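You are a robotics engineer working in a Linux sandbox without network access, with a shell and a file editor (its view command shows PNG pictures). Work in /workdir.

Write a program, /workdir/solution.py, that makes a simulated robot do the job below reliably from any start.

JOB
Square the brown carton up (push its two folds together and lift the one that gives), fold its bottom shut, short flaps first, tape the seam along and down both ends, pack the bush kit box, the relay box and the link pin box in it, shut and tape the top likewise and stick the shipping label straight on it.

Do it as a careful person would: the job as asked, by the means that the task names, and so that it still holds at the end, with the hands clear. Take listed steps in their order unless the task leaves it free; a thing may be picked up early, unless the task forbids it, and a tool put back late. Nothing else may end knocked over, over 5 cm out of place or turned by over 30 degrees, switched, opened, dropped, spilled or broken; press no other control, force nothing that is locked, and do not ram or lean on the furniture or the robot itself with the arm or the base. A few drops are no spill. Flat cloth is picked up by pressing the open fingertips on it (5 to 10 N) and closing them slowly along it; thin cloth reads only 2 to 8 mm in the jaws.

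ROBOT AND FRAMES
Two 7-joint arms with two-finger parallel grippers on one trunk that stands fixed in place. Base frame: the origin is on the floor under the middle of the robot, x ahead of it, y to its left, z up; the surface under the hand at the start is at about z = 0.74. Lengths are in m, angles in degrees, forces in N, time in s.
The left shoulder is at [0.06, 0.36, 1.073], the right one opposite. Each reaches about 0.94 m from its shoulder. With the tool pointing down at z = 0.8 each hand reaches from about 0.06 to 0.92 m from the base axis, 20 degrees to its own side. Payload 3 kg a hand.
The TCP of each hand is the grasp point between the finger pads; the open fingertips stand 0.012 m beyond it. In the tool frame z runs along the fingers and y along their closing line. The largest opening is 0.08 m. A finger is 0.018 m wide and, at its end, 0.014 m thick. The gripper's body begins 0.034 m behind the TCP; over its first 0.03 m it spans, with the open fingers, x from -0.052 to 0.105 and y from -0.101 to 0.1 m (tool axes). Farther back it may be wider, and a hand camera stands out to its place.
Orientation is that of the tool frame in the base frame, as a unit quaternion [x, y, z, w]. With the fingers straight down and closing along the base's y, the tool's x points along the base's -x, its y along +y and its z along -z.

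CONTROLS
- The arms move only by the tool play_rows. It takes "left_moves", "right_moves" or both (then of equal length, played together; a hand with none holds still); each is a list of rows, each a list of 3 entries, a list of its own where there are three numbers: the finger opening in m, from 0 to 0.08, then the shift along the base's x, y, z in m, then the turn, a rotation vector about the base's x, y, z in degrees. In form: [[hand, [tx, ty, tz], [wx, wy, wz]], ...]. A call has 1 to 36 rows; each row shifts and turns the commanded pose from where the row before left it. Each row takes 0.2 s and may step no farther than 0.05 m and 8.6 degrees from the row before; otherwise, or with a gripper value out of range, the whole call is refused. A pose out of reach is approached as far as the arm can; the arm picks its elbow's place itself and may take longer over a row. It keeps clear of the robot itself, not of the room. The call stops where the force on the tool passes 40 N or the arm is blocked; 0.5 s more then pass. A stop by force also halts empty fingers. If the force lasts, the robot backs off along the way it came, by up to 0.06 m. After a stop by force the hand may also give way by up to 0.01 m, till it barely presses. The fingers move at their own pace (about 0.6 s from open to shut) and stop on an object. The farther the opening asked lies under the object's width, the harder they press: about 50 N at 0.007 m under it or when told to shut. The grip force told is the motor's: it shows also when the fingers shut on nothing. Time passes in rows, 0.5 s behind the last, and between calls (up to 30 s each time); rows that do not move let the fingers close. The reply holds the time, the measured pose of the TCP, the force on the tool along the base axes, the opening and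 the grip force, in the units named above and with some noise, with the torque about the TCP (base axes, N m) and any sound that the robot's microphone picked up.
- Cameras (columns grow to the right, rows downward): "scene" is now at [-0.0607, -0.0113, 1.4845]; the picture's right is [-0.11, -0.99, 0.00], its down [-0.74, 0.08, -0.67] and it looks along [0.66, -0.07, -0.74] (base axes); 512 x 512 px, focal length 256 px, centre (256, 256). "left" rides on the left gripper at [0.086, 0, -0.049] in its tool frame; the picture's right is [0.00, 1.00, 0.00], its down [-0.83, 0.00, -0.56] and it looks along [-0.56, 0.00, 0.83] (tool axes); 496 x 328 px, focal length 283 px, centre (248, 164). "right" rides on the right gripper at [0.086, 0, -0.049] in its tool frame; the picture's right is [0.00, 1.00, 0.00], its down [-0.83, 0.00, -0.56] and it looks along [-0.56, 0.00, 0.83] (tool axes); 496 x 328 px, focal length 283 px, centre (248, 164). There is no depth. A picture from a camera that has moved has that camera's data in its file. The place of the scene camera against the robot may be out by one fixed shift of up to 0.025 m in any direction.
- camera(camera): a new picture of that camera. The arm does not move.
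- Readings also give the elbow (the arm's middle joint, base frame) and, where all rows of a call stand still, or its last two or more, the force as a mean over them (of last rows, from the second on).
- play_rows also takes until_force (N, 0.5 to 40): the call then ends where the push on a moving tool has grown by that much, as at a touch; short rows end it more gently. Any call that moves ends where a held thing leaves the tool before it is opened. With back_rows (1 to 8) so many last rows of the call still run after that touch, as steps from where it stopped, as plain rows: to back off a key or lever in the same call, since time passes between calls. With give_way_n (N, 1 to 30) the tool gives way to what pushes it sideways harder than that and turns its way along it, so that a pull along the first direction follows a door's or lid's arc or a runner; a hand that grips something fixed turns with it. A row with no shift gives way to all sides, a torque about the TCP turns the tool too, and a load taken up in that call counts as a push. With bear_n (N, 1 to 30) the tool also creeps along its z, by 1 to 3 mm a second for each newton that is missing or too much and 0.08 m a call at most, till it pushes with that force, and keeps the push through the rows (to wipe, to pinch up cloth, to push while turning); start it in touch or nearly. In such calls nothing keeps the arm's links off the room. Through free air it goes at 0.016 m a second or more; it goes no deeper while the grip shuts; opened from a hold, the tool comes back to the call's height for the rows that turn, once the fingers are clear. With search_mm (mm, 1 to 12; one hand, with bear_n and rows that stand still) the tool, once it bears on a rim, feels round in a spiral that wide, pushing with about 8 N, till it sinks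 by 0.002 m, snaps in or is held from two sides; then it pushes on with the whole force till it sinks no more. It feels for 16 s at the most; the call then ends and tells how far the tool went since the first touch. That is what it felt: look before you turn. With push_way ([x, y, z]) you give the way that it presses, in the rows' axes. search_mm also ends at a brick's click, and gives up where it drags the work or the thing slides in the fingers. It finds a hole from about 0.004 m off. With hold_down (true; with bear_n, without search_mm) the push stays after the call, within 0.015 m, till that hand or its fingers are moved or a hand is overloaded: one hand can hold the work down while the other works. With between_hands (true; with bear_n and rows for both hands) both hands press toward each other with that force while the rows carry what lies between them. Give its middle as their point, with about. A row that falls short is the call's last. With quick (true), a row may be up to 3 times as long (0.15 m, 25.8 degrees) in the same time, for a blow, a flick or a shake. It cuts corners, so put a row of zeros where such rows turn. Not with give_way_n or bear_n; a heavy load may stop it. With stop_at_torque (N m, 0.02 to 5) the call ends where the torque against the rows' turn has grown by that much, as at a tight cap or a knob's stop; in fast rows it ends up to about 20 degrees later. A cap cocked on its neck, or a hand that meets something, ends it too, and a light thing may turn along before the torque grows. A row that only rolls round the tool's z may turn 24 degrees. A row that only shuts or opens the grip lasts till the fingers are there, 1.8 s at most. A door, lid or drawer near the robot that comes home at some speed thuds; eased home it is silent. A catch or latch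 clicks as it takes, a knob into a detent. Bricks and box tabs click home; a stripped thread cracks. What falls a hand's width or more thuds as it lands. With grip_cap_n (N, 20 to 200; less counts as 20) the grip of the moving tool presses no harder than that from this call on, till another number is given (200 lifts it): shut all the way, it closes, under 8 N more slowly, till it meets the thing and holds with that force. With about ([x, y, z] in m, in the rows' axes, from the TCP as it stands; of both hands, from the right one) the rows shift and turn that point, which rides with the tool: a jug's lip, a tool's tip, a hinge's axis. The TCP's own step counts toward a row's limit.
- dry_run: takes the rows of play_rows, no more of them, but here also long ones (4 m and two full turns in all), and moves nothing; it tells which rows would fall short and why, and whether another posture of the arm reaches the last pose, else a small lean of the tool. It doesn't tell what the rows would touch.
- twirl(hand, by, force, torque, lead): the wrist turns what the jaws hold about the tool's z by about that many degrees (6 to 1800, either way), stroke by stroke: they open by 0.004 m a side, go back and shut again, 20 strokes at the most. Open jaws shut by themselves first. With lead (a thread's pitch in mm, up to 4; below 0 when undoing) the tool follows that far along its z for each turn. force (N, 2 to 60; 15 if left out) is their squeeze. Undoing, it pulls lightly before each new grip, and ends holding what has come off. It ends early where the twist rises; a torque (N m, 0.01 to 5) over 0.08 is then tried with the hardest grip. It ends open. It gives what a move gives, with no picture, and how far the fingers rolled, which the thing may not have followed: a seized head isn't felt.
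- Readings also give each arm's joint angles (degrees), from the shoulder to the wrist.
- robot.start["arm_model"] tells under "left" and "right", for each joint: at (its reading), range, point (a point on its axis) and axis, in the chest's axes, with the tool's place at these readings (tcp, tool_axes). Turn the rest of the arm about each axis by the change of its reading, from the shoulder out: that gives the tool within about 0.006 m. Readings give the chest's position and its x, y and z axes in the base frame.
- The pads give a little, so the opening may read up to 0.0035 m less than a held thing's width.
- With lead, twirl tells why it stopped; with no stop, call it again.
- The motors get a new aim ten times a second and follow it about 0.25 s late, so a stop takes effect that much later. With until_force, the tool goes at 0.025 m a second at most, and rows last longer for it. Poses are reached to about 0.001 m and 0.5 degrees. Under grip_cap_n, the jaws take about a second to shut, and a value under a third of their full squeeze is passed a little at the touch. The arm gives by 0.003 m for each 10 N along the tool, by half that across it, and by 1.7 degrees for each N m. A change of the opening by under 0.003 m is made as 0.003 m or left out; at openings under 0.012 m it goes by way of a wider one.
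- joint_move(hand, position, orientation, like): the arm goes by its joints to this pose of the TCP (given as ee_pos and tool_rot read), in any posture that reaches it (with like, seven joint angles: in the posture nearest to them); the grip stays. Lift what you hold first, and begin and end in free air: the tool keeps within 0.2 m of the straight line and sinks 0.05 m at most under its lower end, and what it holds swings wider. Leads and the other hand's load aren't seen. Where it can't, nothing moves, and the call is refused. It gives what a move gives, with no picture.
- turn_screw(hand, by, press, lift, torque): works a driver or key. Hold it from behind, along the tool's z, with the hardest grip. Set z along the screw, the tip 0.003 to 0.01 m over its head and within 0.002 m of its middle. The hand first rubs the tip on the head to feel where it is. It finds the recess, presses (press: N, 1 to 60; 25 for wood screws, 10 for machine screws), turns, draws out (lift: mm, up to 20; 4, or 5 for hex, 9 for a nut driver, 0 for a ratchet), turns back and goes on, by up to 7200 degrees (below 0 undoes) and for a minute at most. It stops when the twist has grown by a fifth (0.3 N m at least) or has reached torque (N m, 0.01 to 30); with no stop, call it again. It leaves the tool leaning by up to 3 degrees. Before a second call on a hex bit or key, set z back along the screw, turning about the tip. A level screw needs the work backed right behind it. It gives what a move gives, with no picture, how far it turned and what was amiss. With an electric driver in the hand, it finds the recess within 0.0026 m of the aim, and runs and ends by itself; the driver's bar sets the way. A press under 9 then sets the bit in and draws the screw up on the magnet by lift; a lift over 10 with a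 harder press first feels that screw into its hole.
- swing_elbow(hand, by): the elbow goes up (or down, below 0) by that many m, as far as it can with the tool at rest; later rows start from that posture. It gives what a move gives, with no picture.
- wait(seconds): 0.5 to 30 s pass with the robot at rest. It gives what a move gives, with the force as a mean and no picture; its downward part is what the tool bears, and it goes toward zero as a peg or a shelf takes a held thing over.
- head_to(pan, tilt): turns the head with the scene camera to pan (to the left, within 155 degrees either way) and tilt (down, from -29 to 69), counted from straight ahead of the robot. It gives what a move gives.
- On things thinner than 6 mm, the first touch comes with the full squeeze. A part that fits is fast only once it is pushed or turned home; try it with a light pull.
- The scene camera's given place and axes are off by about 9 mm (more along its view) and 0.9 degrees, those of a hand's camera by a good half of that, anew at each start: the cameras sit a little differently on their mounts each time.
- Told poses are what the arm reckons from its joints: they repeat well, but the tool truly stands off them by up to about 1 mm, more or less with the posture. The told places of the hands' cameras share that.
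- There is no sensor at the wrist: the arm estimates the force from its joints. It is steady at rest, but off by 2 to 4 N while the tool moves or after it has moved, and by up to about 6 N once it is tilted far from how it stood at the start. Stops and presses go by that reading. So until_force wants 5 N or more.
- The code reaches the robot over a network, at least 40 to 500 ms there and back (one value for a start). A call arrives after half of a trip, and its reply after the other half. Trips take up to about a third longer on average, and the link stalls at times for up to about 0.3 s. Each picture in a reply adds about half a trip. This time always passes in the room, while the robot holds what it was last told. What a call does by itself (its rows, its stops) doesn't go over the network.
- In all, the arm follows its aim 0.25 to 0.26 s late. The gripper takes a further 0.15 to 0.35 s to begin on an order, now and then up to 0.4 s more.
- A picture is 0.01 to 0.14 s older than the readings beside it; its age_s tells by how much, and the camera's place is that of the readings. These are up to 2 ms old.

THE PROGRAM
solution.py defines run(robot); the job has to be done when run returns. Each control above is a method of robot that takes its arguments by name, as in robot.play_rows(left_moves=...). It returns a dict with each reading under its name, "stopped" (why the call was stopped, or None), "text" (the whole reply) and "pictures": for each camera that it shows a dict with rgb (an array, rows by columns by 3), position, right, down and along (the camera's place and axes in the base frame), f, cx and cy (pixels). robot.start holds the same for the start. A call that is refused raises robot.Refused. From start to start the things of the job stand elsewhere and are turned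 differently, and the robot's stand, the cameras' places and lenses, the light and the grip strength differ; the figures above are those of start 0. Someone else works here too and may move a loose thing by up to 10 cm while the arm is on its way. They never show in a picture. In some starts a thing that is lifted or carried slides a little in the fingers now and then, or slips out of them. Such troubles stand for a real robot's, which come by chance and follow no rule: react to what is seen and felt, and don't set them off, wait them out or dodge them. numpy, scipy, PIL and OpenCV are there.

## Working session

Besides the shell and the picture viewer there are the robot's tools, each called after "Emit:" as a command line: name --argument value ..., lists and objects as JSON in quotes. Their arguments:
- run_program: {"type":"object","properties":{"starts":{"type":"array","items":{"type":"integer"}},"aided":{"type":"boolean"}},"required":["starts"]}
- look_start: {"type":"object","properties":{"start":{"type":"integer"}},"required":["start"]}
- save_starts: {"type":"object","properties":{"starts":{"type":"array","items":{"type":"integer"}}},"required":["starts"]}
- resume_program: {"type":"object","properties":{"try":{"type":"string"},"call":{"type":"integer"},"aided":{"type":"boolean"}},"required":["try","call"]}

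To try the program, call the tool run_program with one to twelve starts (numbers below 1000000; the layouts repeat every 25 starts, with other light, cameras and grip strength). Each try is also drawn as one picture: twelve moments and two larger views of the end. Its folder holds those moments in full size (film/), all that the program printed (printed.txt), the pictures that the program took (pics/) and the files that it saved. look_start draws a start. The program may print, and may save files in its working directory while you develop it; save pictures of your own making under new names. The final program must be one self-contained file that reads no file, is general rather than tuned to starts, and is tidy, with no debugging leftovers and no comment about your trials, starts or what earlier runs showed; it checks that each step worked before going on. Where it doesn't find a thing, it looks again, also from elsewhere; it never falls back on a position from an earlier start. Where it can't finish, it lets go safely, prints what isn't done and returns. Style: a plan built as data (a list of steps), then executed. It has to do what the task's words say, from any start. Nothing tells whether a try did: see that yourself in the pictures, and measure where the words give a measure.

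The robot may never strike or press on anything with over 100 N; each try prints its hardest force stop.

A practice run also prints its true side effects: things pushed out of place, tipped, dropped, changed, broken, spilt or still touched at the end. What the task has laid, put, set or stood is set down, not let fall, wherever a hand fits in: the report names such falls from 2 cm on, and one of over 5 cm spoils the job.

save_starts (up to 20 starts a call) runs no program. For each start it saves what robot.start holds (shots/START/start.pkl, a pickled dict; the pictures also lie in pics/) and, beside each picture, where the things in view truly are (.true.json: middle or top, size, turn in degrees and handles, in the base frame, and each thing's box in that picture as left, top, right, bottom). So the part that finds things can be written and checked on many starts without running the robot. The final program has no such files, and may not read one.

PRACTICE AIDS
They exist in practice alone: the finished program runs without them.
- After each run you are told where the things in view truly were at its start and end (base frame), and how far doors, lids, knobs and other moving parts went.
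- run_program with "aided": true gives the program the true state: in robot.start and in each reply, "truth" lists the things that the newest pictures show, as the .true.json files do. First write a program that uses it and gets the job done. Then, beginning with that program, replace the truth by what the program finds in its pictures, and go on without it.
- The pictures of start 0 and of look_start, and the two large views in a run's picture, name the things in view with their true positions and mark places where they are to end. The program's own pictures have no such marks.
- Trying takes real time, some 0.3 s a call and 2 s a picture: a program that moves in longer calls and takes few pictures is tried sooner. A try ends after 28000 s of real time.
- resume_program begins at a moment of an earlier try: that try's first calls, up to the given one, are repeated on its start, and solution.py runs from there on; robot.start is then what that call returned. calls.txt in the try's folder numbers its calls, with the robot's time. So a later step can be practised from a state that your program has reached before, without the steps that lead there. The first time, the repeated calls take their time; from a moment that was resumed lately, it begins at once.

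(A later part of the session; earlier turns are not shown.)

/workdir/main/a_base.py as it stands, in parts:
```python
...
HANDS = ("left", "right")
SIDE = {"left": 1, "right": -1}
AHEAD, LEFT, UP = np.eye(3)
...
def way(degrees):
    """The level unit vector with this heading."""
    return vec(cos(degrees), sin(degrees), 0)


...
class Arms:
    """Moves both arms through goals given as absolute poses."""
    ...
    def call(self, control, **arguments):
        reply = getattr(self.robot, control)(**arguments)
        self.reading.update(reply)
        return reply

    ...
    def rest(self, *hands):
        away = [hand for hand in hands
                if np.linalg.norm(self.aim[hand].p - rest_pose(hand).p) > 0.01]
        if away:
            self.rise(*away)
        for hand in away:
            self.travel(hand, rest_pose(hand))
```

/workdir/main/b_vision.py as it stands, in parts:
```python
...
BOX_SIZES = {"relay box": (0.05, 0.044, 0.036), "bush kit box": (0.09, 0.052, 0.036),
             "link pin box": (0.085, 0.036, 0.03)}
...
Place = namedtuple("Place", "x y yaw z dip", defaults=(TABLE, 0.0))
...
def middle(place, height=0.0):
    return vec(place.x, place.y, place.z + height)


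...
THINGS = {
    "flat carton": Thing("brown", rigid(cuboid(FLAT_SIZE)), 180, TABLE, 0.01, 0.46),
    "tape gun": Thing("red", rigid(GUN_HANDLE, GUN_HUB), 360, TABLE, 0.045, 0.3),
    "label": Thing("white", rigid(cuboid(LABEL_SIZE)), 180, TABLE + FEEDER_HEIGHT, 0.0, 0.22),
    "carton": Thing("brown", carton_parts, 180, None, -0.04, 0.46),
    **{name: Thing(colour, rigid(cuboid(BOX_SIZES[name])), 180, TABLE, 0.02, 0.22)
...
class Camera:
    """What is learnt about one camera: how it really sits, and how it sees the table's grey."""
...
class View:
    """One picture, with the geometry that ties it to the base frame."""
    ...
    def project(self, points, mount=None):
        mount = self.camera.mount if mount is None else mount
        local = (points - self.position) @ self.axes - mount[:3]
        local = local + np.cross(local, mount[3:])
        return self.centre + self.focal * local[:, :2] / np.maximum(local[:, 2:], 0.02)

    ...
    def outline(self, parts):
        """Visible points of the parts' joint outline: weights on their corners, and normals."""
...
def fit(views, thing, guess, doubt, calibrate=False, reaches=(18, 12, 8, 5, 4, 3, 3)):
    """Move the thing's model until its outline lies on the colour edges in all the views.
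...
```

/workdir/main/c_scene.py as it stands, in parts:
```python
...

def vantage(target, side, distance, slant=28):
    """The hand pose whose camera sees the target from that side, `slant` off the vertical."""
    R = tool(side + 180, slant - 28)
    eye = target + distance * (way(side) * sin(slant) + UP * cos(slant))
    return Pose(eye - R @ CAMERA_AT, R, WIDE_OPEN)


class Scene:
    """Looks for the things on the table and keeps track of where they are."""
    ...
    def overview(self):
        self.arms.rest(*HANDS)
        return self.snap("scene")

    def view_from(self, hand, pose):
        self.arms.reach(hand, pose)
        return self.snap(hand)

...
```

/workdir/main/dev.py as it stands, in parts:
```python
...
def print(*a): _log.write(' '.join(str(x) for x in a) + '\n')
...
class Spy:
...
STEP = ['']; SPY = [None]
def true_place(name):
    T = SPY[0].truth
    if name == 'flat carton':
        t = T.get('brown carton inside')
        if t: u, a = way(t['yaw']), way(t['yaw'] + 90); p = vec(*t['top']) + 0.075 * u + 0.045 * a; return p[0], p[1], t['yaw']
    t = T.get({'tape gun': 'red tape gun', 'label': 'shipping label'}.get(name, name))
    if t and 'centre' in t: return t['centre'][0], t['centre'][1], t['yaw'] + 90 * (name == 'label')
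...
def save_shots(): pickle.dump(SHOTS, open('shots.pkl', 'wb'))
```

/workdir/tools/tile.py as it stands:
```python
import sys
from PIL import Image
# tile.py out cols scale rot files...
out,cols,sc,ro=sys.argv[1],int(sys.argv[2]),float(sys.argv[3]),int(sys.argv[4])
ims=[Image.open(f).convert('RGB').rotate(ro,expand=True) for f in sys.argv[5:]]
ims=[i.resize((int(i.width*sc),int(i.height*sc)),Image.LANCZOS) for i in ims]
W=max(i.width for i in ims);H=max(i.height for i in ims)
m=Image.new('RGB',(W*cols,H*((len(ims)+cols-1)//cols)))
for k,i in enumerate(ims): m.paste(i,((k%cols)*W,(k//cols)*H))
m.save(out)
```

Emit:
run_program --starts '[0,2]' --aided true

```text
start 0: the program ran to its end; ended at 60 s after 42 calls; force stops 0; side effects: none; picture: runs/054_start0/film.png
truly, at the start (base frame, m): bush kit box middle [0.807, -0.333, 0.758], turned 5.0 degrees; brown carton inside top [0.671, 0.071, 0.818], turned -97.0 degrees; relay box middle [0.65, 0.245, 0.758], turned -128.0 degrees; link pin box middle [0.824, 0.265, 0.755], turned -10.0 degrees; shipping label middle [0.933, -0.275, 0.815], turned -71.0 degrees; brown carton back bottom flap middle [0.609, -0.072, 0.751], turned to 0.0 degrees (shut 90.0, open 0.0); brown carton back wall middle [0.697, -0.083, 0.751], turned to 178.0 degrees (shut 90.0, open 0.0); brown carton left bottom flap middle [0.635, 0.111, 0.748], turned to 0.0 degrees (shut 90.0, open 0.0); brown carton back top flap middle [0.785, -0.094, 0.751], turned to 0.0 degrees (shut 90.0, open 0.0); brown carton front bottom flap middle [0.627, 0.076, 0.742], turned to 0.0 degrees (shut 90.0, open 0.0); brown carton left wall middle [0.719, 0.101, 0.748], turned to 2.0 degrees (shut 90.0, open 0.0); brown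 carton left top flap middle [0.804, 0.09, 0.748], turned to 0.0 degrees (shut 90.0, open 0.0); brown carton front top flap middle [0.803, 0.055, 0.742], turned to 0.0 degrees (shut 90.0, open 0.0); label feeder middle [0.958, -0.266, 0.777], turned -71.0 degrees; red tape gun middle [0.818, 0.395, 0.769], turned -4.0 degrees
truly, at the end (base frame, m): brown carton middle [0.715, 0.066, 0.742], turned -97.0 degrees; bush kit box middle [0.807, -0.333, 0.758], turned 5.0 degrees; brown carton inside top [0.671, 0.071, 0.818], turned -97.0 degrees; relay box middle [0.65, 0.245, 0.758], turned -128.0 degrees; link pin box middle [0.824, 0.265, 0.755], turned -10.0 degrees; shipping label middle [0.933, -0.275, 0.815], turned -71.0 degrees; label feeder middle [0.958, -0.266, 0.777], turned -71.0 degrees; brown carton back top flap middle [0.785, -0.094, 0.751], turned to 0.0 degrees (shut 90.0, open 0.0); brown carton back wall middle [0.697, -0.083, 0.751], turned to 178.0 degrees (shut 90.0, open 0.0)
truly, parts that move: brown carton back bottom flap turns from 90 (shut) to 0 (open) degrees: 0 at the start, 0 to 0 on the way, 0 at the end; brown carton back wall turns from 90 (shut) to 0 (open) degrees: 178 at the start, 178 to 178 on the way, 178 at the end; brown carton left bottom flap turns from 90 (shut) to 0 (open) degrees: 0 at the start, 0 to 0 on the way, 0 at the end; brown carton back top flap turns from 90 (shut) to 0 (open) degrees: 0 at the start, 0 to 0 on the way, 0 at the end; brown carton front bottom flap turns from 90 (shut) to 0 (open) degrees: 0 at the start, 0 to 0 on the way, 0 at the end; brown carton left wall turns from 90 (shut) to 0 (open) degrees: 2 at the start, 2 to 2 on the way, 2 at the end; brown carton left top flap turns from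 90 (shut) to 0 (open) degrees: 0 at the start, 0 to 0 on the way, 0 at the end; brown carton front top flap turns from 90 (shut) to 0 (open) degrees: 0 at the start, 0 to 0 on the way, 0 at the end

start 2: the program ran to its end; ended at 59 s after 41 calls; force stops 0; side effects: none; picture: runs/054_start2/film.png
truly, at the start (base frame, m): bush kit box middle [0.64, -0.34, 0.758], turned 31.0 degrees; brown carton inside top [0.666, 0.006, 0.818], turned -110.0 degrees; relay box middle [0.593, 0.193, 0.758], turned -116.0 degrees; link pin box middle [0.7, 0.194, 0.755], turned -161.0 degrees; shipping label middle [0.825, -0.307, 0.815], turned -117.0 degrees; brown carton right wall middle [0.643, -0.183, 0.744], turned to 2.0 degrees (shut 90.0, open 0.0); brown carton back wall middle [0.656, -0.15, 0.751], turned to 178.0 degrees (shut 90.0, open 0.0); brown carton right top flap middle [0.723, -0.213, 0.744], turned to -0.0 degrees (shut 90.0, open 0.0); brown carton right bottom flap middle [0.564, -0.153, 0.744], turned to -0.0 degrees (shut 90.0, open 0.0); brown carton back top flap middle [0.739, -0.181, 0.751], turned to 0.0 degrees (shut 90.0, open 0.0); brown carton back bottom flap middle [0.572, -0.119, 0.751], turned to 0.0 degrees (shut 90.0, open 0.0); brown carton left bottom flap middle [0.641, 0.053, 0.748], turned to 0.0 degrees (shut 90.0, open 0.0); label feeder middle [0.848, -0.319, 0.777], turned -117.0 degrees; brown carton front bottom flap middle [0.625, 0.021, 0.742], turned to 0.0 degrees (shut 90.0, open 0.0); brown carton left wall middle [0.72, 0.023, 0.748], turned to 2.0 degrees (shut 90.0, open 0.0); brown carton front top flap middle [0.791, -0.041, 0.742], turned to 0.0 degrees (shut 90.0, open 0.0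)
truly, at the end (base frame, m): bush kit box middle [0.64, -0.34, 0.758], turned 31.0 degrees; brown carton inside top [0.666, 0.006, 0.818], turned -110.0 degrees; relay box middle [0.593, 0.193, 0.758], turned -116.0 degrees; link pin box middle [0.7, 0.194, 0.755], turned -161.0 degrees; shipping label middle [0.825, -0.307, 0.815], turned -117.0 degrees; label feeder middle [0.848, -0.319, 0.777], turned -117.0 degrees; brown carton back top flap middle [0.739, -0.181, 0.751], turned to 0.0 degrees (shut 90.0, open 0.0); brown carton back wall middle [0.656, -0.15, 0.751], turned to 178.0 degrees (shut 90.0, open 0.0); brown carton front top flap middle [0.791, -0.041, 0.742], turned to 0.0 degrees (shut 90.0, open 0.0); brown carton back bottom flap middle [0.572, -0.119, 0.751], turned to 0.0 degrees (shut 90.0, open 0.0); brown carton left top flap middle [0.8, -0.006, 0.748], turned to 0.0 degrees (shut 90.0, open 0.0); brown carton left wall middle [0.72, 0.023, 0.748], turned to 2.0 degrees (shut 90.0, open 0.0); carton leaflet middle [1.087, 0.001, 0.873], turned -95.0 degrees; brown carton front bottom flap middle [0.625, 0.021, 0.742], turned to 0.0 degrees (shut 90.0, open 0.0); brown carton left bottom flap middle [0.641, 0.053, 0.748], turned to 0.0 degrees (shut 90.0, open 0.0)
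truly, parts that move: brown carton right wall turns from 90 (shut) to 0 (open) degrees: 2 at the start, 2 to 2 on the way, 2 at the end; brown carton back wall turns from 90 (shut) to 0 (open) degrees: 178 at the start, 178 to 178 on the way, 178 at the end; brown carton right top flap turns from 90 (shut) to 0 (open) degrees: -0 at the start, -0 to -0 on the way, -0 at the end; brown carton right bottom flap turns from 90 (shut) to 0 (open) degrees: -0 at the start, -0 to -0 on the way, -0 at the end; brown carton back top flap turns from 90 (shut) to 0 (open) degrees: 0 at the start, 0 to 0 on the way, 0 at the end; brown carton back bottom flap turns from 90 (shut) to 0 (open) degrees: 0 at the start, 0 to 0 on the way, 0 at the end; brown carton left bottom flap turns from 90 (shut) to 0 (open) degrees: 0 at the start, 0 to 0 on the way, 0 at the end; brown carton front bottom flap turns from 90 (shut) to 0 (open) degrees: 0 at the start, 0 to 0 on the way, 0 at the end
```

```bash
cd /workdir && cat runs/054_start0/log.txt runs/054_start2/log.txt; ls runs/054_start0 runs/054_start0/pics | head -40; python tools/tile.py view/a.png 4 0.8 0 $(ls runs/054_start0/pics/*.png | sed -n '5,$p')
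```

```text
   fit flat carton [0.709,-0.011] -96.3 q0.77 err 2.7 -1.7 0.7
survey 18 22.3 16.38736867904663 [0.58,0.965,0.66,-0.665] ['label']
   scene [-1.6,0.5,-12.4,-5.8,-3.6,-1.9]
   left [3.6,7.6,1.2,-1.8,-4.2,8.4]
   right [-9.4,4.1,4.1,-23.5,14.9,0.9]
   fit relay box [0.654,0.246] 52.5 q0.91 err 4.1 1.3 0.5
   fit bush kit box [0.809,-0.34] 5.4 q0.83 err 2.3 -7.3 0.4
   fit link pin box [0.828,0.267] 170.2 q0.91 err 4.5 1.6 0.2
   fit tape gun [0.829,0.397] -2.7 q0.55 err 11.4 2.2 1.3
   REFUSED joint_move it found no way there; nothing moved
   REFUSED joint_move it found no way there; nothing moved
   REFUSED joint_move it found no way there; nothing moved
Traceback (most recent call last):
  File "solution.py", line 294, in swing
    reply = self.call("joint_move", hand=hand, position=pose.p.tolist(),
  File "solution.py", line 205, in call
    reply = getattr(self.robot, control)(**arguments)
  File "solution.py", line 800, in call
    try: rep = getattr(s.robot, name)(**kw)
               ~~~~~~~~~~~~~~~~~~~~~~^^^^^^
Refused: it found no way there; nothing moved

During handling of the above exception, another exception occurred:

Traceback (most recent call last):
  File "solution.py", line 294, in swing
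    reply = self.call("joint_move", hand=hand, position=pose.p.tolist(),
  File "solution.py", line 205, in call
    reply = getattr(self.robot, control)(**arguments)
  File "solution.py", line 800, in call
    try: rep = getattr(s.robot, name)(**kw)
               ~~~~~~~~~~~~~~~~~~~~~~^^^^^^
Refused: it found no way there; nothing moved

During handling of the above exception, another exception occurred:

Traceback (most recent call last):
  File "solution.py", line 294, in swing
    reply = self.call("joint_move", hand=hand, position=pose.p.tolist(),
  File "solution.py", line 205, in call
    reply = getattr(self.robot, control)(**arguments)
  File "solution.py", line 800, in call
    try: rep = getattr(s.robot, name)(**kw)
               ~~~~~~~~~~~~~~~~~~~~~~^^^^^^
Refused: it found no way there; nothing moved

During handling of the above exception, another exception occurred:

Traceback (most recent call last):
  File "solution.py", line 851, in run
    v=sc.view_from(h,vantage(middle(p,THINGS[n].height),180,THINGS[n].distance)); g=sc.spot(n,v,p)
  File "solution.py", line 714, in view_from
    self.arms.reach(hand, pose)
    ~~~~~~~~~~~~~~~^^^^^^^^^^^^
  File "solution.py", line 320, in reach
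    self.travel(hand, pose, like)
    ~~~~~~~~~~~^^^^^^^^^^^^^^^^^^
  File "solution.py", line 313, in travel
    self.swing(hand, goal, self.posture(hand, goal, like)[0])
    ~~~~~~~~~~^^^^^^^^^^^^^^^^^^^^^^^^^^^^^^^^^^^^^^^^^^^^^^^
  File "solution.py", line 302, in swing
    self.swing(hand, pose, angles, splits - 1)
    ~~~~~~~~~~^^^^^^^^^^^^^^^^^^^^^^^^^^^^^^^^
  File "solution.py", line 302, in swing
    self.swing(hand, pose, angles, splits - 1)
    ~~~~~~~~~~^^^^^^^^^^^^^^^^^^^^^^^^^^^^^^^^
  File "solution.py", line 298, in swing
    require(splits > 0, f"the {hand} arm finds no way: {refusal}")
    ~~~~~~~^^^^^^^^^^^^^^^^^^^^^^^^^^^^^^^^^^^^^^^^^^^^^^^^^^^^^^^
  File "solution.py", line 19, in require
    raise Trouble(complaint)
<run_path>.Trouble: the right arm finds no way: it found no way there; nothing moved

end 42 59.4
   fit flat carton [0.681,-0.08] -110.2 q0.71 err -1.5 -0.5 -0.2
survey 18 21.2 15.985292196273804 [0.525,1.005,0.625,-0.71] ['label']
   scene [-0.9,18.7,-0.1,-17.1,-3.8,0.5]
   left [-1.2,2.1,-2.4,-4.4,12.2,-0.1]
   right [-7.8,-7.7,-0.2,-11.2,-1.4,3.0]
   fit relay box [0.593,0.19] 63.4 q0.94 err 0.1 -3.4 -0.6
   fit bush kit box [0.635,-0.341] 30.6 q0.83 err -5.2 -1.3 -0.4
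   fit link pin box [0.701,0.189] 18.2 q0.69 err 0.9 -4.6 -0.8
   fit tape gun [0.79,0.351] 353.3 q0.57 err 7.9 -1.4 1.3
   fit label [0.819,-0.308] 153.5 q0.99 err -5.7 -1.4 0.5
end 41 58.6
runs/054_start0:
calls.txt
film
film.png
log.txt
pics
printed.txt
shots.pkl
solution.py

runs/054_start0/pics:
000_left.json
000_left.png
000_right.json
000_right.png
000_scene.json
000_scene.png
006_scene.json
006_scene.png
007_scene.json
007_scene.png
010_left.json
010_left.png
014_right.json
014_right.png
018_left.json
018_left.png
021_right.json
021_right.png
025_left.json
025_left.png
031_right.json
031_right.png
038_left.json
038_left.png
043_left.json
043_left.png
```

View /workdir/view/a.png

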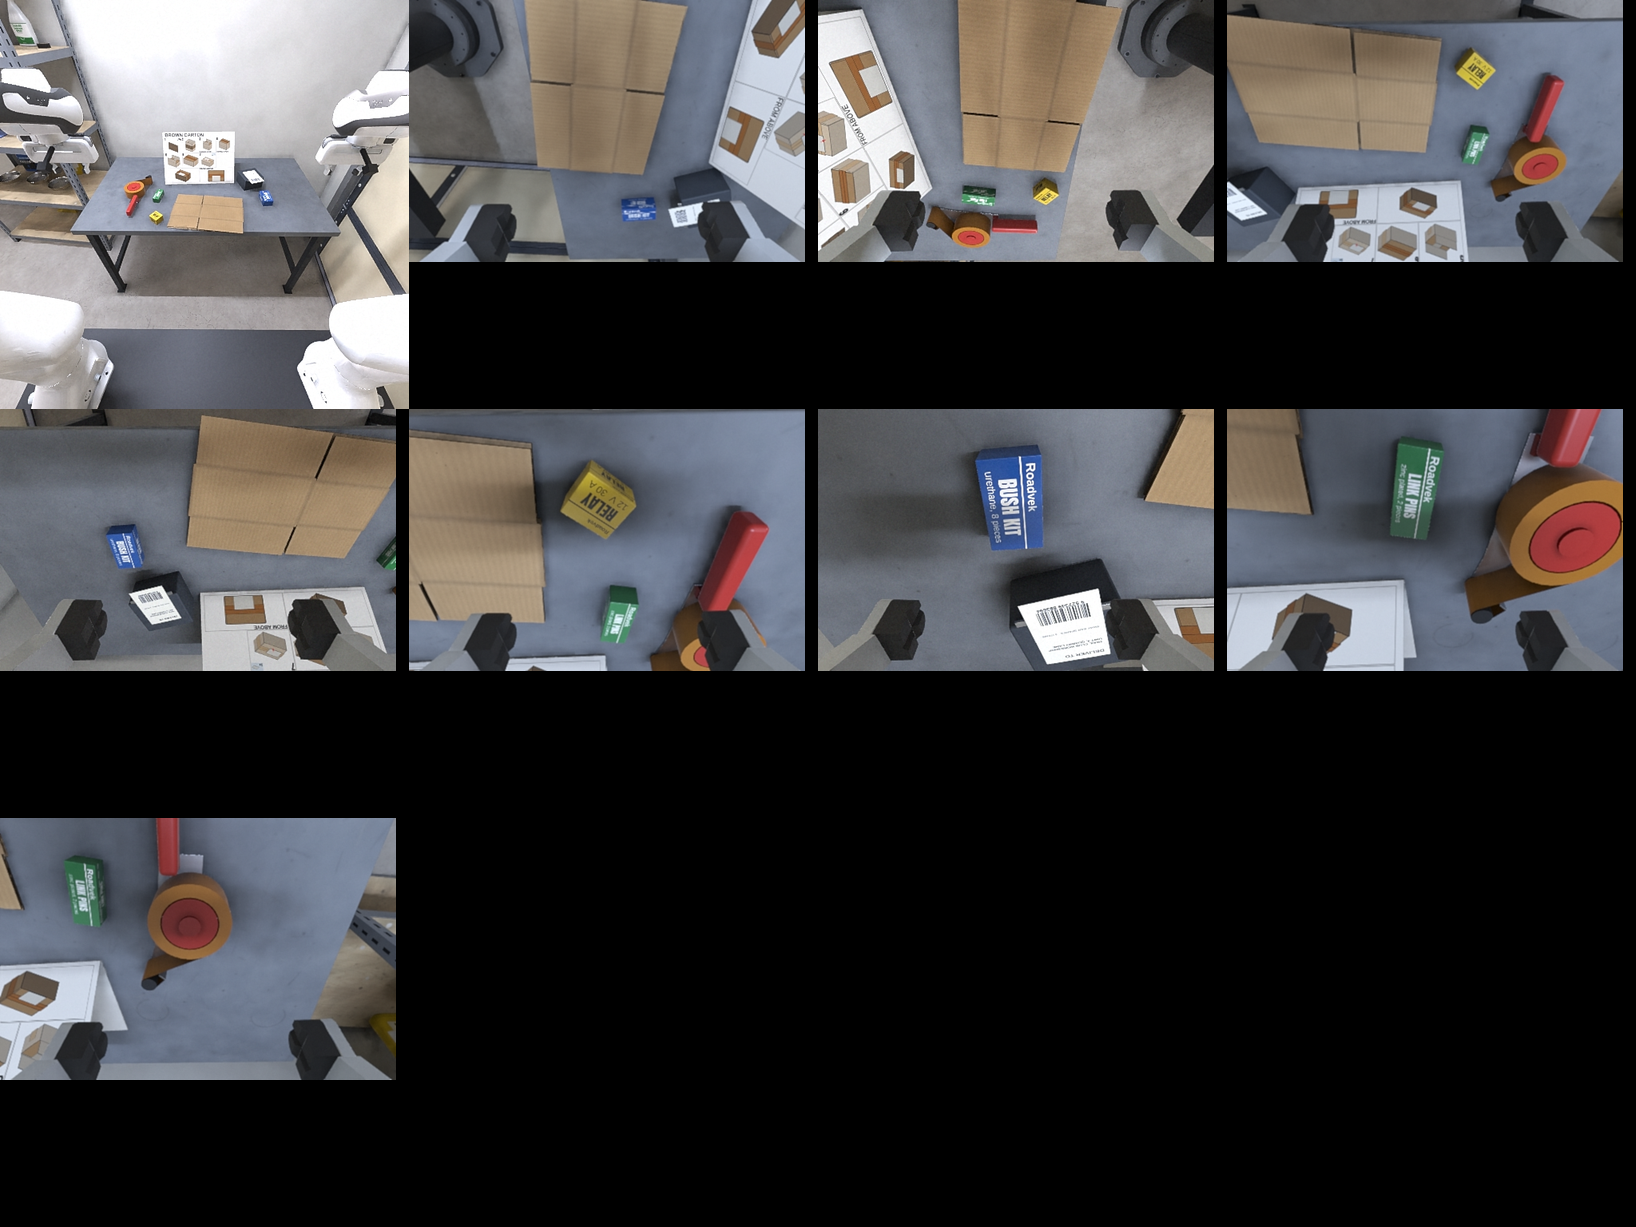

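```bash
cd /workdir && cat > tools/off.py <<'E'
import pickle,sys,os,numpy as np
exec(open('/workdir/main/a_base.py').read()+open('/workdir/main/b_vision.py').read()+open('/workdir/main/c_scene.py').read())
def r3(v,k=3): return str(np.round(np.asarray(v,float),k).tolist()).replace(' ','')
def load(run):
    S=pickle.load(open(f'/workdir/runs/{run}/shots.pkl','rb')); cams={n:Camera(n) for n in('scene','left','right')}
    for s in S:
        p=s['picture']; p['rgb']=cv2.imdecode(p['rgb'],1); s['view']=View(cams[s['camera']],p,s['opening'])
    return S,cams
def overlay(s,parts,k=2,col=(255,0,255),im=None):
    v=s['view']; im=cv2.resize(s['picture']['rgb'],None,fx=k,fy=k,interpolation=cv2.INTER_CUBIC) if im is None else im
    w,n=v.outline(parts)
    for p in (w@v.project(np.vstack(parts))+.5)*k-.5: cv2.circle(im,tuple((p*16).round().astype(int).tolist()),12,col,-1,cv2.LINE_AA,4)
    return im
def save(ims,cols,name='/workdir/view/a.png'):
    h=max(i.shape[0] for i in ims); w=max(i.shape[1] for i in ims); ims=[np.pad(i,((0,h-i.shape[0]),(0,w-i.shape[1]),(0,0))) for i in ims]; ims+=[ims[0]*0]*(-len(ims)%cols)
    cv2.imwrite(name,np.vstack([np.hstack(ims[i:i+cols]) for i in range(0,len(ims),cols)])[...,::-1])
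E
cat > /tmp/t1.py <<'E'
exec(open('/workdir/tools/off.py').read())
S,cams=load('054_start0'); th=THINGS['flat carton']
for s in S[2:4]:
    p=s['picture']; R=Rotation.from_quat(s['hand'][1]).as_matrix(); print(s['camera'],p['f'],p['cx'],p['cy'],r3((np.array(p['position'])-s['hand'][0])@R,4),r3(np.array(p['along'])@R),r3(np.array(p['right'])@R),list(p))
p,q=fit([s['view'] for s in S[1:6]],th,Place(.706,-.009,-97),dict(x=.05,y=.05,yaw=15),calibrate=True); print(p,q)
save([overlay(s,th.parts(p))[:560] for s in S[2:6]],2)
import glob,json
for k in range(0,25,3):
    st=pickle.load(open(f'/workdir/shots/{k}/start.pkl','rb'))
    for h in HANDS:
        p=st['pictures'][h]; R=Rotation.from_quat(st[h+'_tool_rot']).as_matrix(); print(k,h,p['f'],r3((np.array(p['position'])-st[h+'_ee_pos'])@R,4),r3(np.array(p['along'])@R),end='  ')
    print()
E
python /tmp/t1.py
```

```text
left 283.2 248.0 164.0 [0.0852,-0.0001,-0.0488] [-0.563,0.002,0.827] [0.002,1.0,-0.001] ['position', 'right', 'down', 'along', 'f', 'cx', 'cy', 'age_s', 'rgb']
right 283.2 248.0 164.0 [0.0858,-0.0009,-0.0488] [-0.561,0.002,0.827] [0.002,1.0,-0.0] ['position', 'right', 'down', 'along', 'f', 'cx', 'cy', 'age_s', 'rgb']
Place(x=np.float64(0.7092681704999313), y=np.float64(-0.010647816591520842), yaw=np.float64(-96.31507419043955), z=0.74, dip=0.0) 0.7737459978655283
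0 left 283.2 [0.0863,-0.0007,-0.0491] [-0.563,0.001,0.826]  0 right 283.2 [0.0852,0.0006,-0.0487] [-0.562,0.001,0.827]  
3 left 283.2 [0.0852,0.0005,-0.0489] [-0.563,-0.0,0.826]  3 right 283.2 [0.0873,0.0001,-0.0487] [-0.562,0.001,0.827]  
6 left 283.2 [0.0861,0.0007,-0.049] [-0.563,0.001,0.827]  6 right 283.2 [0.0866,-0.0005,-0.0486] [-0.562,0.0,0.827]  
9 left 283.2 [0.0854,0.0005,-0.0488] [-0.562,-0.001,0.827]  9 right 283.2 [0.087,0.0001,-0.0486] [-0.562,-0.0,0.827]  
12 left 283.2 [0.0866,0.0005,-0.049] [-0.562,-0.001,0.828]  12 right 283.2 [0.0854,-0.001,-0.0487] [-0.562,-0.0,0.827]  
15 left 283.2 [0.0864,-0.0003,-0.0488] [-0.562,-0.001,0.827]  15 right 283.2 [0.085,-0.0003,-0.0486] [-0.563,-0.0,0.826]  
18 left 283.2 [0.0853,0.0006,-0.049] [-0.562,-0.0,0.827]  18 right 283.2 [0.0871,-0.0004,-0.0487] [-0.562,-0.002,0.827]  
21 left 283.2 [0.085,0.0003,-0.049] [-0.562,-0.002,0.827]  21 right 283.2 [0.0868,0.0008,-0.0486] [-0.562,-0.002,0.827]  
24 left 283.2 [0.0856,-0.0005,-0.0493] [-0.564,-0.001,0.826]  24 right 283.2 [0.0854,0.001,-0.0486] [-0.565,-0.001,0.825]  
```

View /workdir/view/a.png

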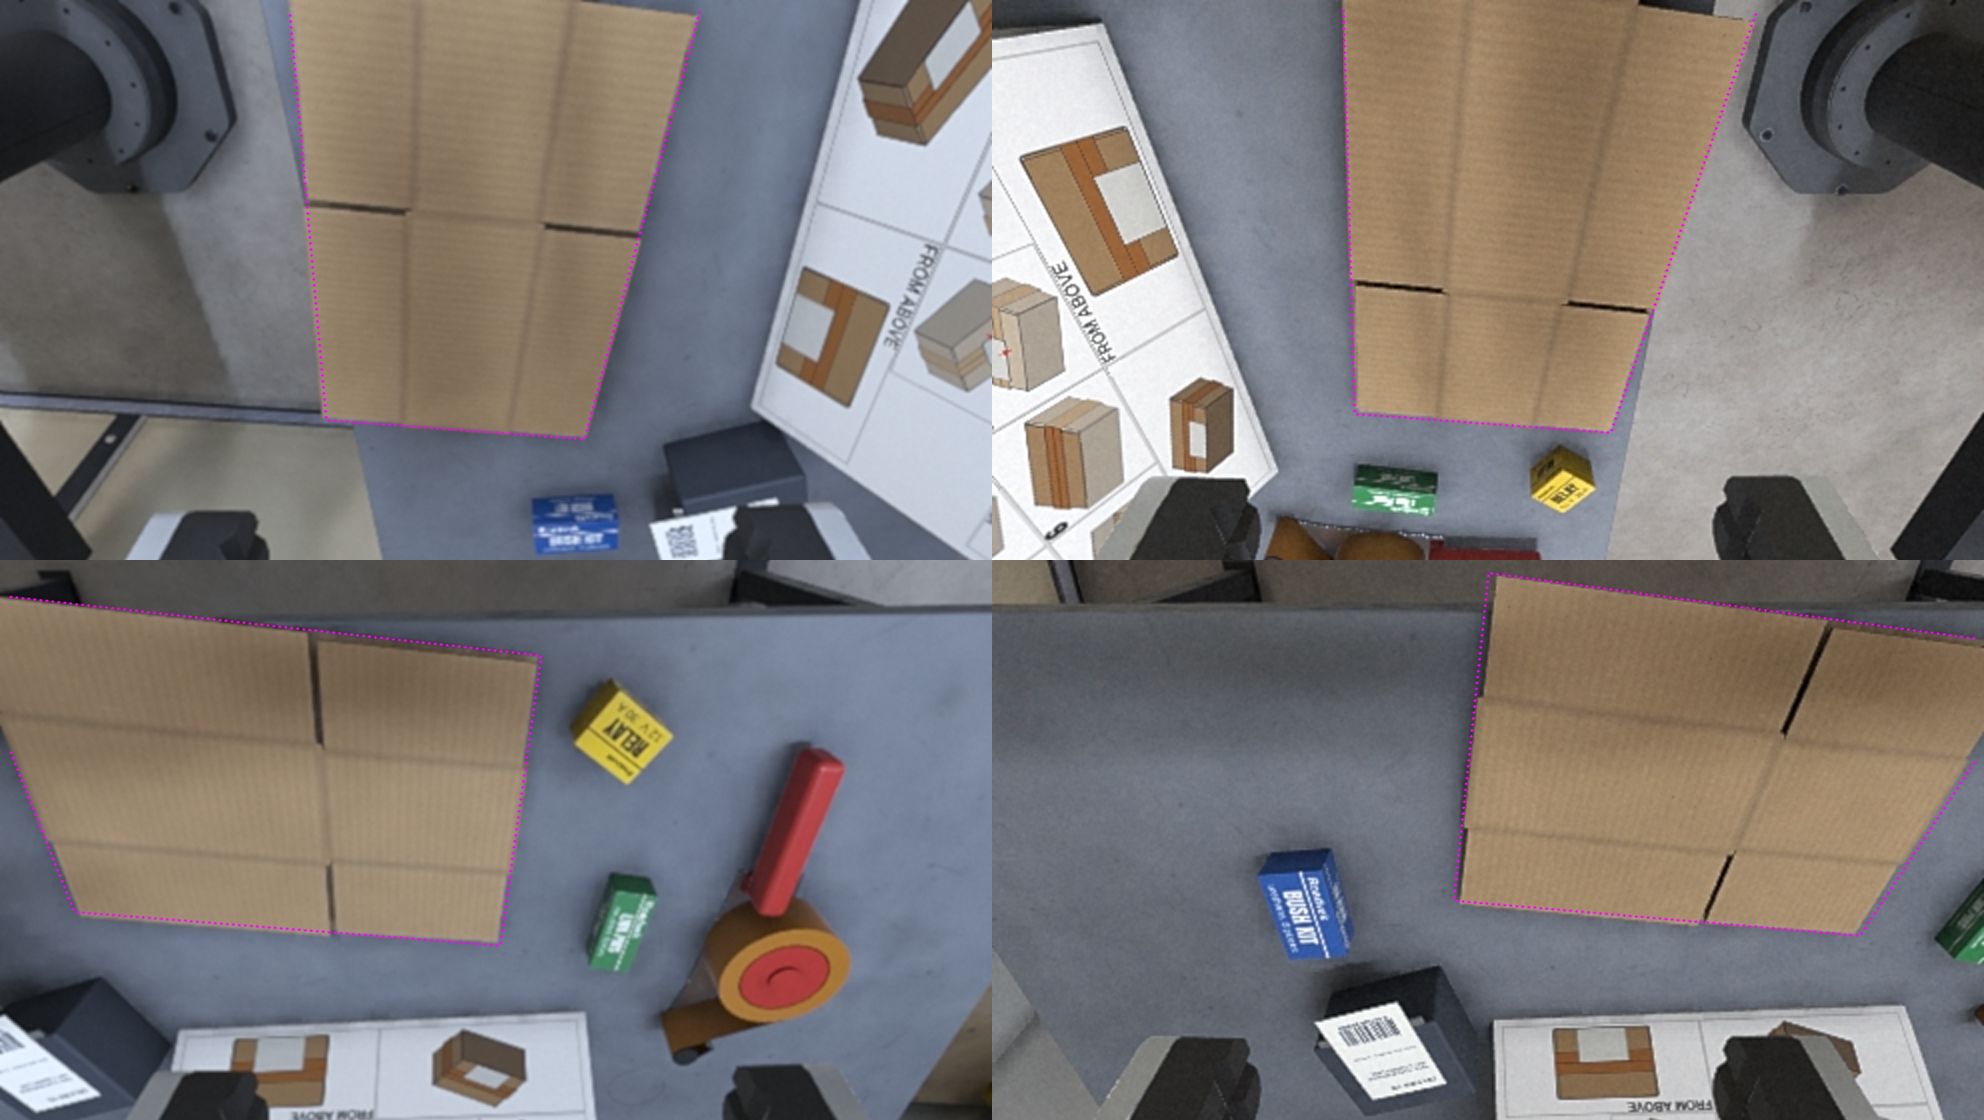

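```bash
cd /workdir && python - <<'E'
s=open('main/c_scene.py').read()
s=s.replace("slant=28","slant=32").replace("slant - 28","slant - 32")
open('main/c_scene.py','w').write(s)
E
cat > src/g1.py <<'E'
def run(robot):
    SPY[0]=robot=Spy(robot); arms=Arms(robot); sc=Scene(arms)
    try:
        arms.call("head_to",pan=0,tilt=42); sc.overview(); f=Place(*true_place('flat carton'))
        for h in HANDS:
            k=SIDE[h]; corner=middle(f)-way(f.yaw)*0.15*k-way(f.yaw+90)*0.09
            for t,side,d in((middle(f),90,.52),(middle(f),160,.52),(corner,180,.24),(corner,100,.24),(corner,20,.24)):
                STEP[0]='flat'; sc.view_from(h,vantage(t,side*k,d))
            for n in (*BOX_SIZES,'tape gun','label'):
                STEP[0]=n; p=Place(*true_place(n),THINGS[n].foot)
                if (p.y>0)!=(k>0): continue
                for side in (180,100*k):
                    if n=='label' and side!=180: continue
                    t=middle(p,THINGS[n].height)-AHEAD*0.03*(n=='tape gun')
                    sc.view_from(h,vantage(t,side,THINGS[n].distance,45 if p.x>.84 and side==180 else 32)) if p.x<.84 or side==180 else 0
            arms.rest(h)
    except Exception: print(traceback.format_exc()[-600:])
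    print('end',robot.n,robot.last['clock']); save_shots()
E
cat main/a_base.py main/b_vision.py main/c_scene.py main/dev.py src/g1.py > solution.py
```

```text
(no output)
```

Emit:
run_program --starts '[3,8,12,19]' --aided true

```text
start 3: the program ran to its end; ended at 142 s after 77 calls; force stops 0; side effects: none; picture: runs/055_start3/film.png
truly, at the start (base frame, m): brown carton middle [0.759, -0.018, 0.742], turned -93.0 degrees; bush kit box middle [0.616, -0.405, 0.758], turned -141.0 degrees; brown carton inside top [0.715, -0.015, 0.818], turned -93.0 degrees; relay box middle [0.592, 0.153, 0.758], turned -124.0 degrees; link pin box middle [0.803, 0.136, 0.755], turned -1.0 degrees; shipping label middle [0.761, -0.36, 0.815], turned -107.0 degrees; brown carton left bottom flap middle [0.676, 0.022, 0.748], turned to 0.0 degrees (shut 90.0, open 0.0); brown carton right bottom flap middle [0.665, -0.198, 0.744], turned to -0.0 degrees (shut 90.0, open 0.0); red tape gun middle [0.777, 0.301, 0.769], turned 13.0 degrees; brown carton back bottom flap middle [0.663, -0.163, 0.751], turned to 0.0 degrees (shut 90.0, open 0.0); brown carton front bottom flap middle [0.671, -0.013, 0.742], turned to 0.0 degrees (shut 90.0, open 0.0); brown carton left wall middle [0.761, 0.017, 0.748], turned to 2.0 degrees (shut 90.0, open 0.0); label feeder middle [0.786, -0.367, 0.777], turned -107.0 degrees; brown carton back wall middle [0.751, -0.168, 0.751], turned to 178.0 degrees (shut 90.0, open 0.0)
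truly, at the end (base frame, m): brown carton middle [0.759, -0.018, 0.742], turned -93.0 degrees; bush kit box middle [0.616, -0.405, 0.758], turned -141.0 degrees; brown carton inside top [0.715, -0.015, 0.818], turned -93.0 degrees; relay box middle [0.592, 0.153, 0.758], turned -124.0 degrees; link pin box middle [0.803, 0.136, 0.755], turned -1.0 degrees; shipping label middle [0.761, -0.36, 0.815], turned -107.0 degrees; label feeder middle [0.786, -0.367, 0.777], turned -107.0 degrees
truly, parts that move: brown carton left bottom flap turns from 90 (shut) to 0 (open) degrees: 0 at the start, 0 to 0 on the way, 0 at the end; brown carton right bottom flap turns from 90 (shut) to 0 (open) degrees: -0 at the start, -0 to -0 on the way, -0 at the end; brown carton back bottom flap turns from 90 (shut) to 0 (open) degrees: 0 at the start, 0 to 0 on the way, 0 at the end; brown carton front bottom flap turns from 90 (shut) to 0 (open) degrees: 0 at the start, 0 to 0 on the way, 0 at the end; brown carton left wall turns from 90 (shut) to 0 (open) degrees: 2 at the start, 2 to 2 on the way, 2 at the end; brown carton back wall turns from 90 (shut) to 0 (open) degrees: 178 at the start, 178 to 178 on the way, 178 at the end; brown carton left top flap turns from 90 (shut) to 0 (open) degrees: 0 at the start, 0 to 0 on the way, 0 at the end; brown carton front top flap turns from 90 (shut) to 0 (open) degrees: 0 at the start, 0 to 0 on the way, 0 at the end

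start 8: the program ran to its end; ended at 107 s after 77 calls; force stops 0; side effects: none; picture: runs/055_start8/film.png
truly, at the start (base frame, m): brown carton middle [0.709, -0.05, 0.742], turned -91.0 degrees; bush kit box middle [0.67, -0.483, 0.758], turned 71.0 degrees; brown carton inside top [0.664, -0.05, 0.818], turned -91.0 degrees; relay box middle [0.59, 0.121, 0.758], turned -84.0 degrees; link pin box middle [0.777, 0.156, 0.755], turned -8.0 degrees; shipping label middle [0.802, -0.402, 0.815], turned -112.0 degrees; brown carton right bottom flap middle [0.621, -0.234, 0.744], turned to -0.0 degrees (shut 90.0, open 0.0); brown carton back bottom flap middle [0.617, -0.199, 0.751], turned to 0.0 degrees (shut 90.0, open 0.0); brown carton back wall middle [0.706, -0.2, 0.751], turned to 178.0 degrees (shut 90.0, open 0.0); red tape gun middle [0.709, 0.283, 0.769], turned 10.0 degrees; brown carton left bottom flap middle [0.624, -0.014, 0.748], turned to 0.0 degrees (shut 90.0, open 0.0); brown carton left wall middle [0.709, -0.015, 0.748], turned to 2.0 degrees (shut 90.0, open 0.0); label feeder middle [0.826, -0.411, 0.777], turned -112.0 degrees; brown carton back top flap middle [0.795, -0.202, 0.751], turned to 0.0 degrees (shut 90.0, open 0.0); brown carton front bottom flap middle [0.62, -0.049, 0.742], turned to 0.0 degrees (shut 90.0, open 0.0); brown carton left top flap middle [0.794, -0.017, 0.748], turned to 0.0 degrees (shut 90.0, open 0.0)
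truly, at the end (base frame, m): brown carton middle [0.709, -0.05, 0.742], turned -91.0 degrees; bush kit box middle [0.67, -0.483, 0.758], turned 71.0 degrees; brown carton inside top [0.664, -0.05, 0.818], turned -91.0 degrees; relay box middle [0.59, 0.121, 0.758], turned -84.0 degrees; link pin box middle [0.777, 0.156, 0.755], turned -8.0 degrees; shipping label middle [0.802, -0.402, 0.815], turned -112.0 degrees; red tape gun middle [0.709, 0.283, 0.769], turned 10.0 degrees; brown carton right bottom flap middle [0.621, -0.234, 0.744], turned to -0.0 degrees (shut 90.0, open 0.0)
truly, parts that move: brown carton right bottom flap turns from 90 (shut) to 0 (open) degrees: -0 at the start, -0 to -0 on the way, -0 at the end; brown carton back bottom flap turns from 90 (shut) to 0 (open) degrees: 0 at the start, 0 to 0 on the way, 0 at the end; brown carton back wall turns from 90 (shut) to 0 (open) degrees: 178 at the start, 178 to 178 on the way, 178 at the end; brown carton left bottom flap turns from 90 (shut) to 0 (open) degrees: 0 at the start, 0 to 0 on the way, 0 at the end; brown carton left wall turns from 90 (shut) to 0 (open) degrees: 2 at the start, 2 to 2 on the way, 2 at the end; brown carton back top flap turns from 90 (shut) to 0 (open) degrees: 0 at the start, 0 to 0 on the way, 0 at the end; brown carton front bottom flap turns from 90 (shut) to 0 (open) degrees: 0 at the start, 0 to 0 on the way, 0 at the end; brown carton left top flap turns from 90 (shut) to 0 (open) degrees: 0 at the start, 0 to 0 on the way, 0 at the end

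start 12: the program ran to its end; ended at 110 s after 78 calls; force stops 0; side effects: none; picture: runs/055_start12/film.png
truly, at the start (base frame, m): brown carton middle [0.688, 0.037, 0.742], turned -72.0 degrees; bush kit box middle [0.581, -0.306, 0.758], turned -69.0 degrees; brown carton inside top [0.646, 0.024, 0.818], turned -72.0 degrees; relay box middle [0.831, 0.23, 0.758], turned -79.0 degrees; link pin box middle [0.646, 0.228, 0.755], turned 150.0 degrees; shipping label middle [0.708, -0.307, 0.815], turned -77.0 degrees; brown carton back bottom flap middle [0.649, -0.132, 0.751], turned to 0.0 degrees (shut 90.0, open 0.0); brown carton left wall middle [0.678, 0.071, 0.748], turned to 2.0 degrees (shut 90.0, open 0.0); brown carton left bottom flap middle [0.597, 0.045, 0.748], turned to 0.0 degrees (shut 90.0, open 0.0); label feeder middle [0.733, -0.301, 0.777], turned -77.0 degrees; red tape gun middle [0.815, 0.367, 0.769], turned -1.0 degrees; brown carton left top flap middle [0.759, 0.096, 0.748], turned to 0.0 degrees (shut 90.0, open 0.0); brown carton front bottom flap middle [0.604, 0.01, 0.742], turned to 0.0 degrees (shut 90.0, open 0.0); brown carton front top flap middle [0.773, 0.064, 0.742], turned to 0.0 degrees (shut 90.0, open 0.0); brown carton back wall middle [0.733, -0.106, 0.751], turned to 178.0 degrees (shut 90.0, open 0.0)
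truly, at the end (base frame, m): brown carton middle [0.688, 0.037, 0.742], turned -72.0 degrees; bush kit box middle [0.581, -0.306, 0.758], turned -69.0 degrees; brown carton inside top [0.646, 0.024, 0.818], turned -72.0 degrees; relay box middle [0.831, 0.23, 0.758], turned -79.0 degrees; link pin box middle [0.646, 0.228, 0.755], turned 150.0 degrees; shipping label middle [0.708, -0.307, 0.815], turned -77.0 degrees; label feeder middle [0.733, -0.301, 0.777], turned -77.0 degrees
truly, parts that move: brown carton back bottom flap turns from 90 (shut) to 0 (open) degrees: 0 at the start, 0 to 0 on the way, 0 at the end; brown carton left wall turns from 90 (shut) to 0 (open) degrees: 2 at the start, 2 to 2 on the way, 2 at the end; brown carton left bottom flap turns from 90 (shut) to 0 (open) degrees: 0 at the start, 0 to 0 on the way, 0 at the end; brown carton left top flap turns from 90 (shut) to 0 (open) degrees: 0 at the start, 0 to 0 on the way, 0 at the end; brown carton front bottom flap turns from 90 (shut) to 0 (open) degrees: 0 at the start, 0 to 0 on the way, 0 at the end; brown carton front top flap turns from 90 (shut) to 0 (open) degrees: 0 at the start, 0 to 0 on the way, 0 at the end; brown carton back wall turns from 90 (shut) to 0 (open) degrees: 178 at the start, 178 to 178 on the way, 178 at the end; brown carton back top flap turns from 90 (shut) to 0 (open) degrees: 0 at the start, 0 to 0 on the way, 0 at the end

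start 19: the program ran to its end; ended at 128 s after 78 calls; force stops 0; side effects: none; picture: runs/055_start19/film.png
truly, at the start (base frame, m): brown carton middle [0.679, 0.061, 0.742], turned -79.0 degrees; bush kit box middle [0.618, -0.314, 0.758], turned -106.0 degrees; brown carton inside top [0.635, 0.052, 0.818], turned -79.0 degrees; relay box middle [0.718, 0.246, 0.758], turned -166.0 degrees; link pin box middle [0.554, 0.256, 0.755], turned -90.0 degrees; shipping label middle [0.757, -0.281, 0.815], turned -106.0 degrees; brown carton back bottom flap middle [0.621, -0.104, 0.751], turned to 0.0 degrees (shut 90.0, open 0.0); label feeder middle [0.782, -0.288, 0.777], turned -106.0 degrees; brown carton back wall middle [0.709, -0.086, 0.751], turned to 178.0 degrees (shut 90.0, open 0.0); brown carton left bottom flap middle [0.589, 0.078, 0.748], turned to 0.0 degrees (shut 90.0, open 0.0); brown carton back top flap middle [0.796, -0.069, 0.751], turned to 0.0 degrees (shut 90.0, open 0.0); brown carton front bottom flap middle [0.592, 0.043, 0.742], turned to 0.0 degrees (shut 90.0, open 0.0); brown carton left wall middle [0.672, 0.095, 0.748], turned to 2.0 degrees (shut 90.0, open 0.0); brown carton left top flap middle [0.755, 0.112, 0.748], turned to 0.0 degrees (shut 90.0, open 0.0); brown carton front top flap middle [0.766, 0.078, 0.742], turned to 0.0 degrees (shut 90.0, open 0.0)
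truly, at the end (base frame, m): brown carton middle [0.679, 0.061, 0.742], turned -79.0 degrees; bush kit box middle [0.618, -0.314, 0.758], turned -106.0 degrees; brown carton inside top [0.635, 0.052, 0.818], turned -79.0 degrees; relay box middle [0.718, 0.246, 0.758], turned -166.0 degrees; link pin box middle [0.554, 0.256, 0.755], turned -90.0 degrees; shipping label middle [0.757, -0.281, 0.815], turned -106.0 degrees
truly, parts that move: brown carton back bottom flap turns from 90 (shut) to 0 (open) degrees: 0 at the start, 0 to 0 on the way, 0 at the end; brown carton back wall turns from 90 (shut) to 0 (open) degrees: 178 at the start, 178 to 178 on the way, 178 at the end; brown carton left bottom flap turns from 90 (shut) to 0 (open) degrees: 0 at the start, 0 to 0 on the way, 0 at the end; brown carton back top flap turns from 90 (shut) to 0 (open) degrees: 0 at the start, 0 to 0 on the way, 0 at the end; brown carton front bottom flap turns from 90 (shut) to 0 (open) degrees: 0 at the start, 0 to 0 on the way, 0 at the end; brown carton left wall turns from 90 (shut) to 0 (open) degrees: 2 at the start, 2 to 2 on the way, 2 at the end; brown carton left top flap turns from 90 (shut) to 0 (open) degrees: 0 at the start, 0 to 0 on the way, 0 at the end; brown carton front top flap turns from 90 (shut) to 0 (open) degrees: 0 at the start, 0 to 0 on the way, 0 at the end
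```

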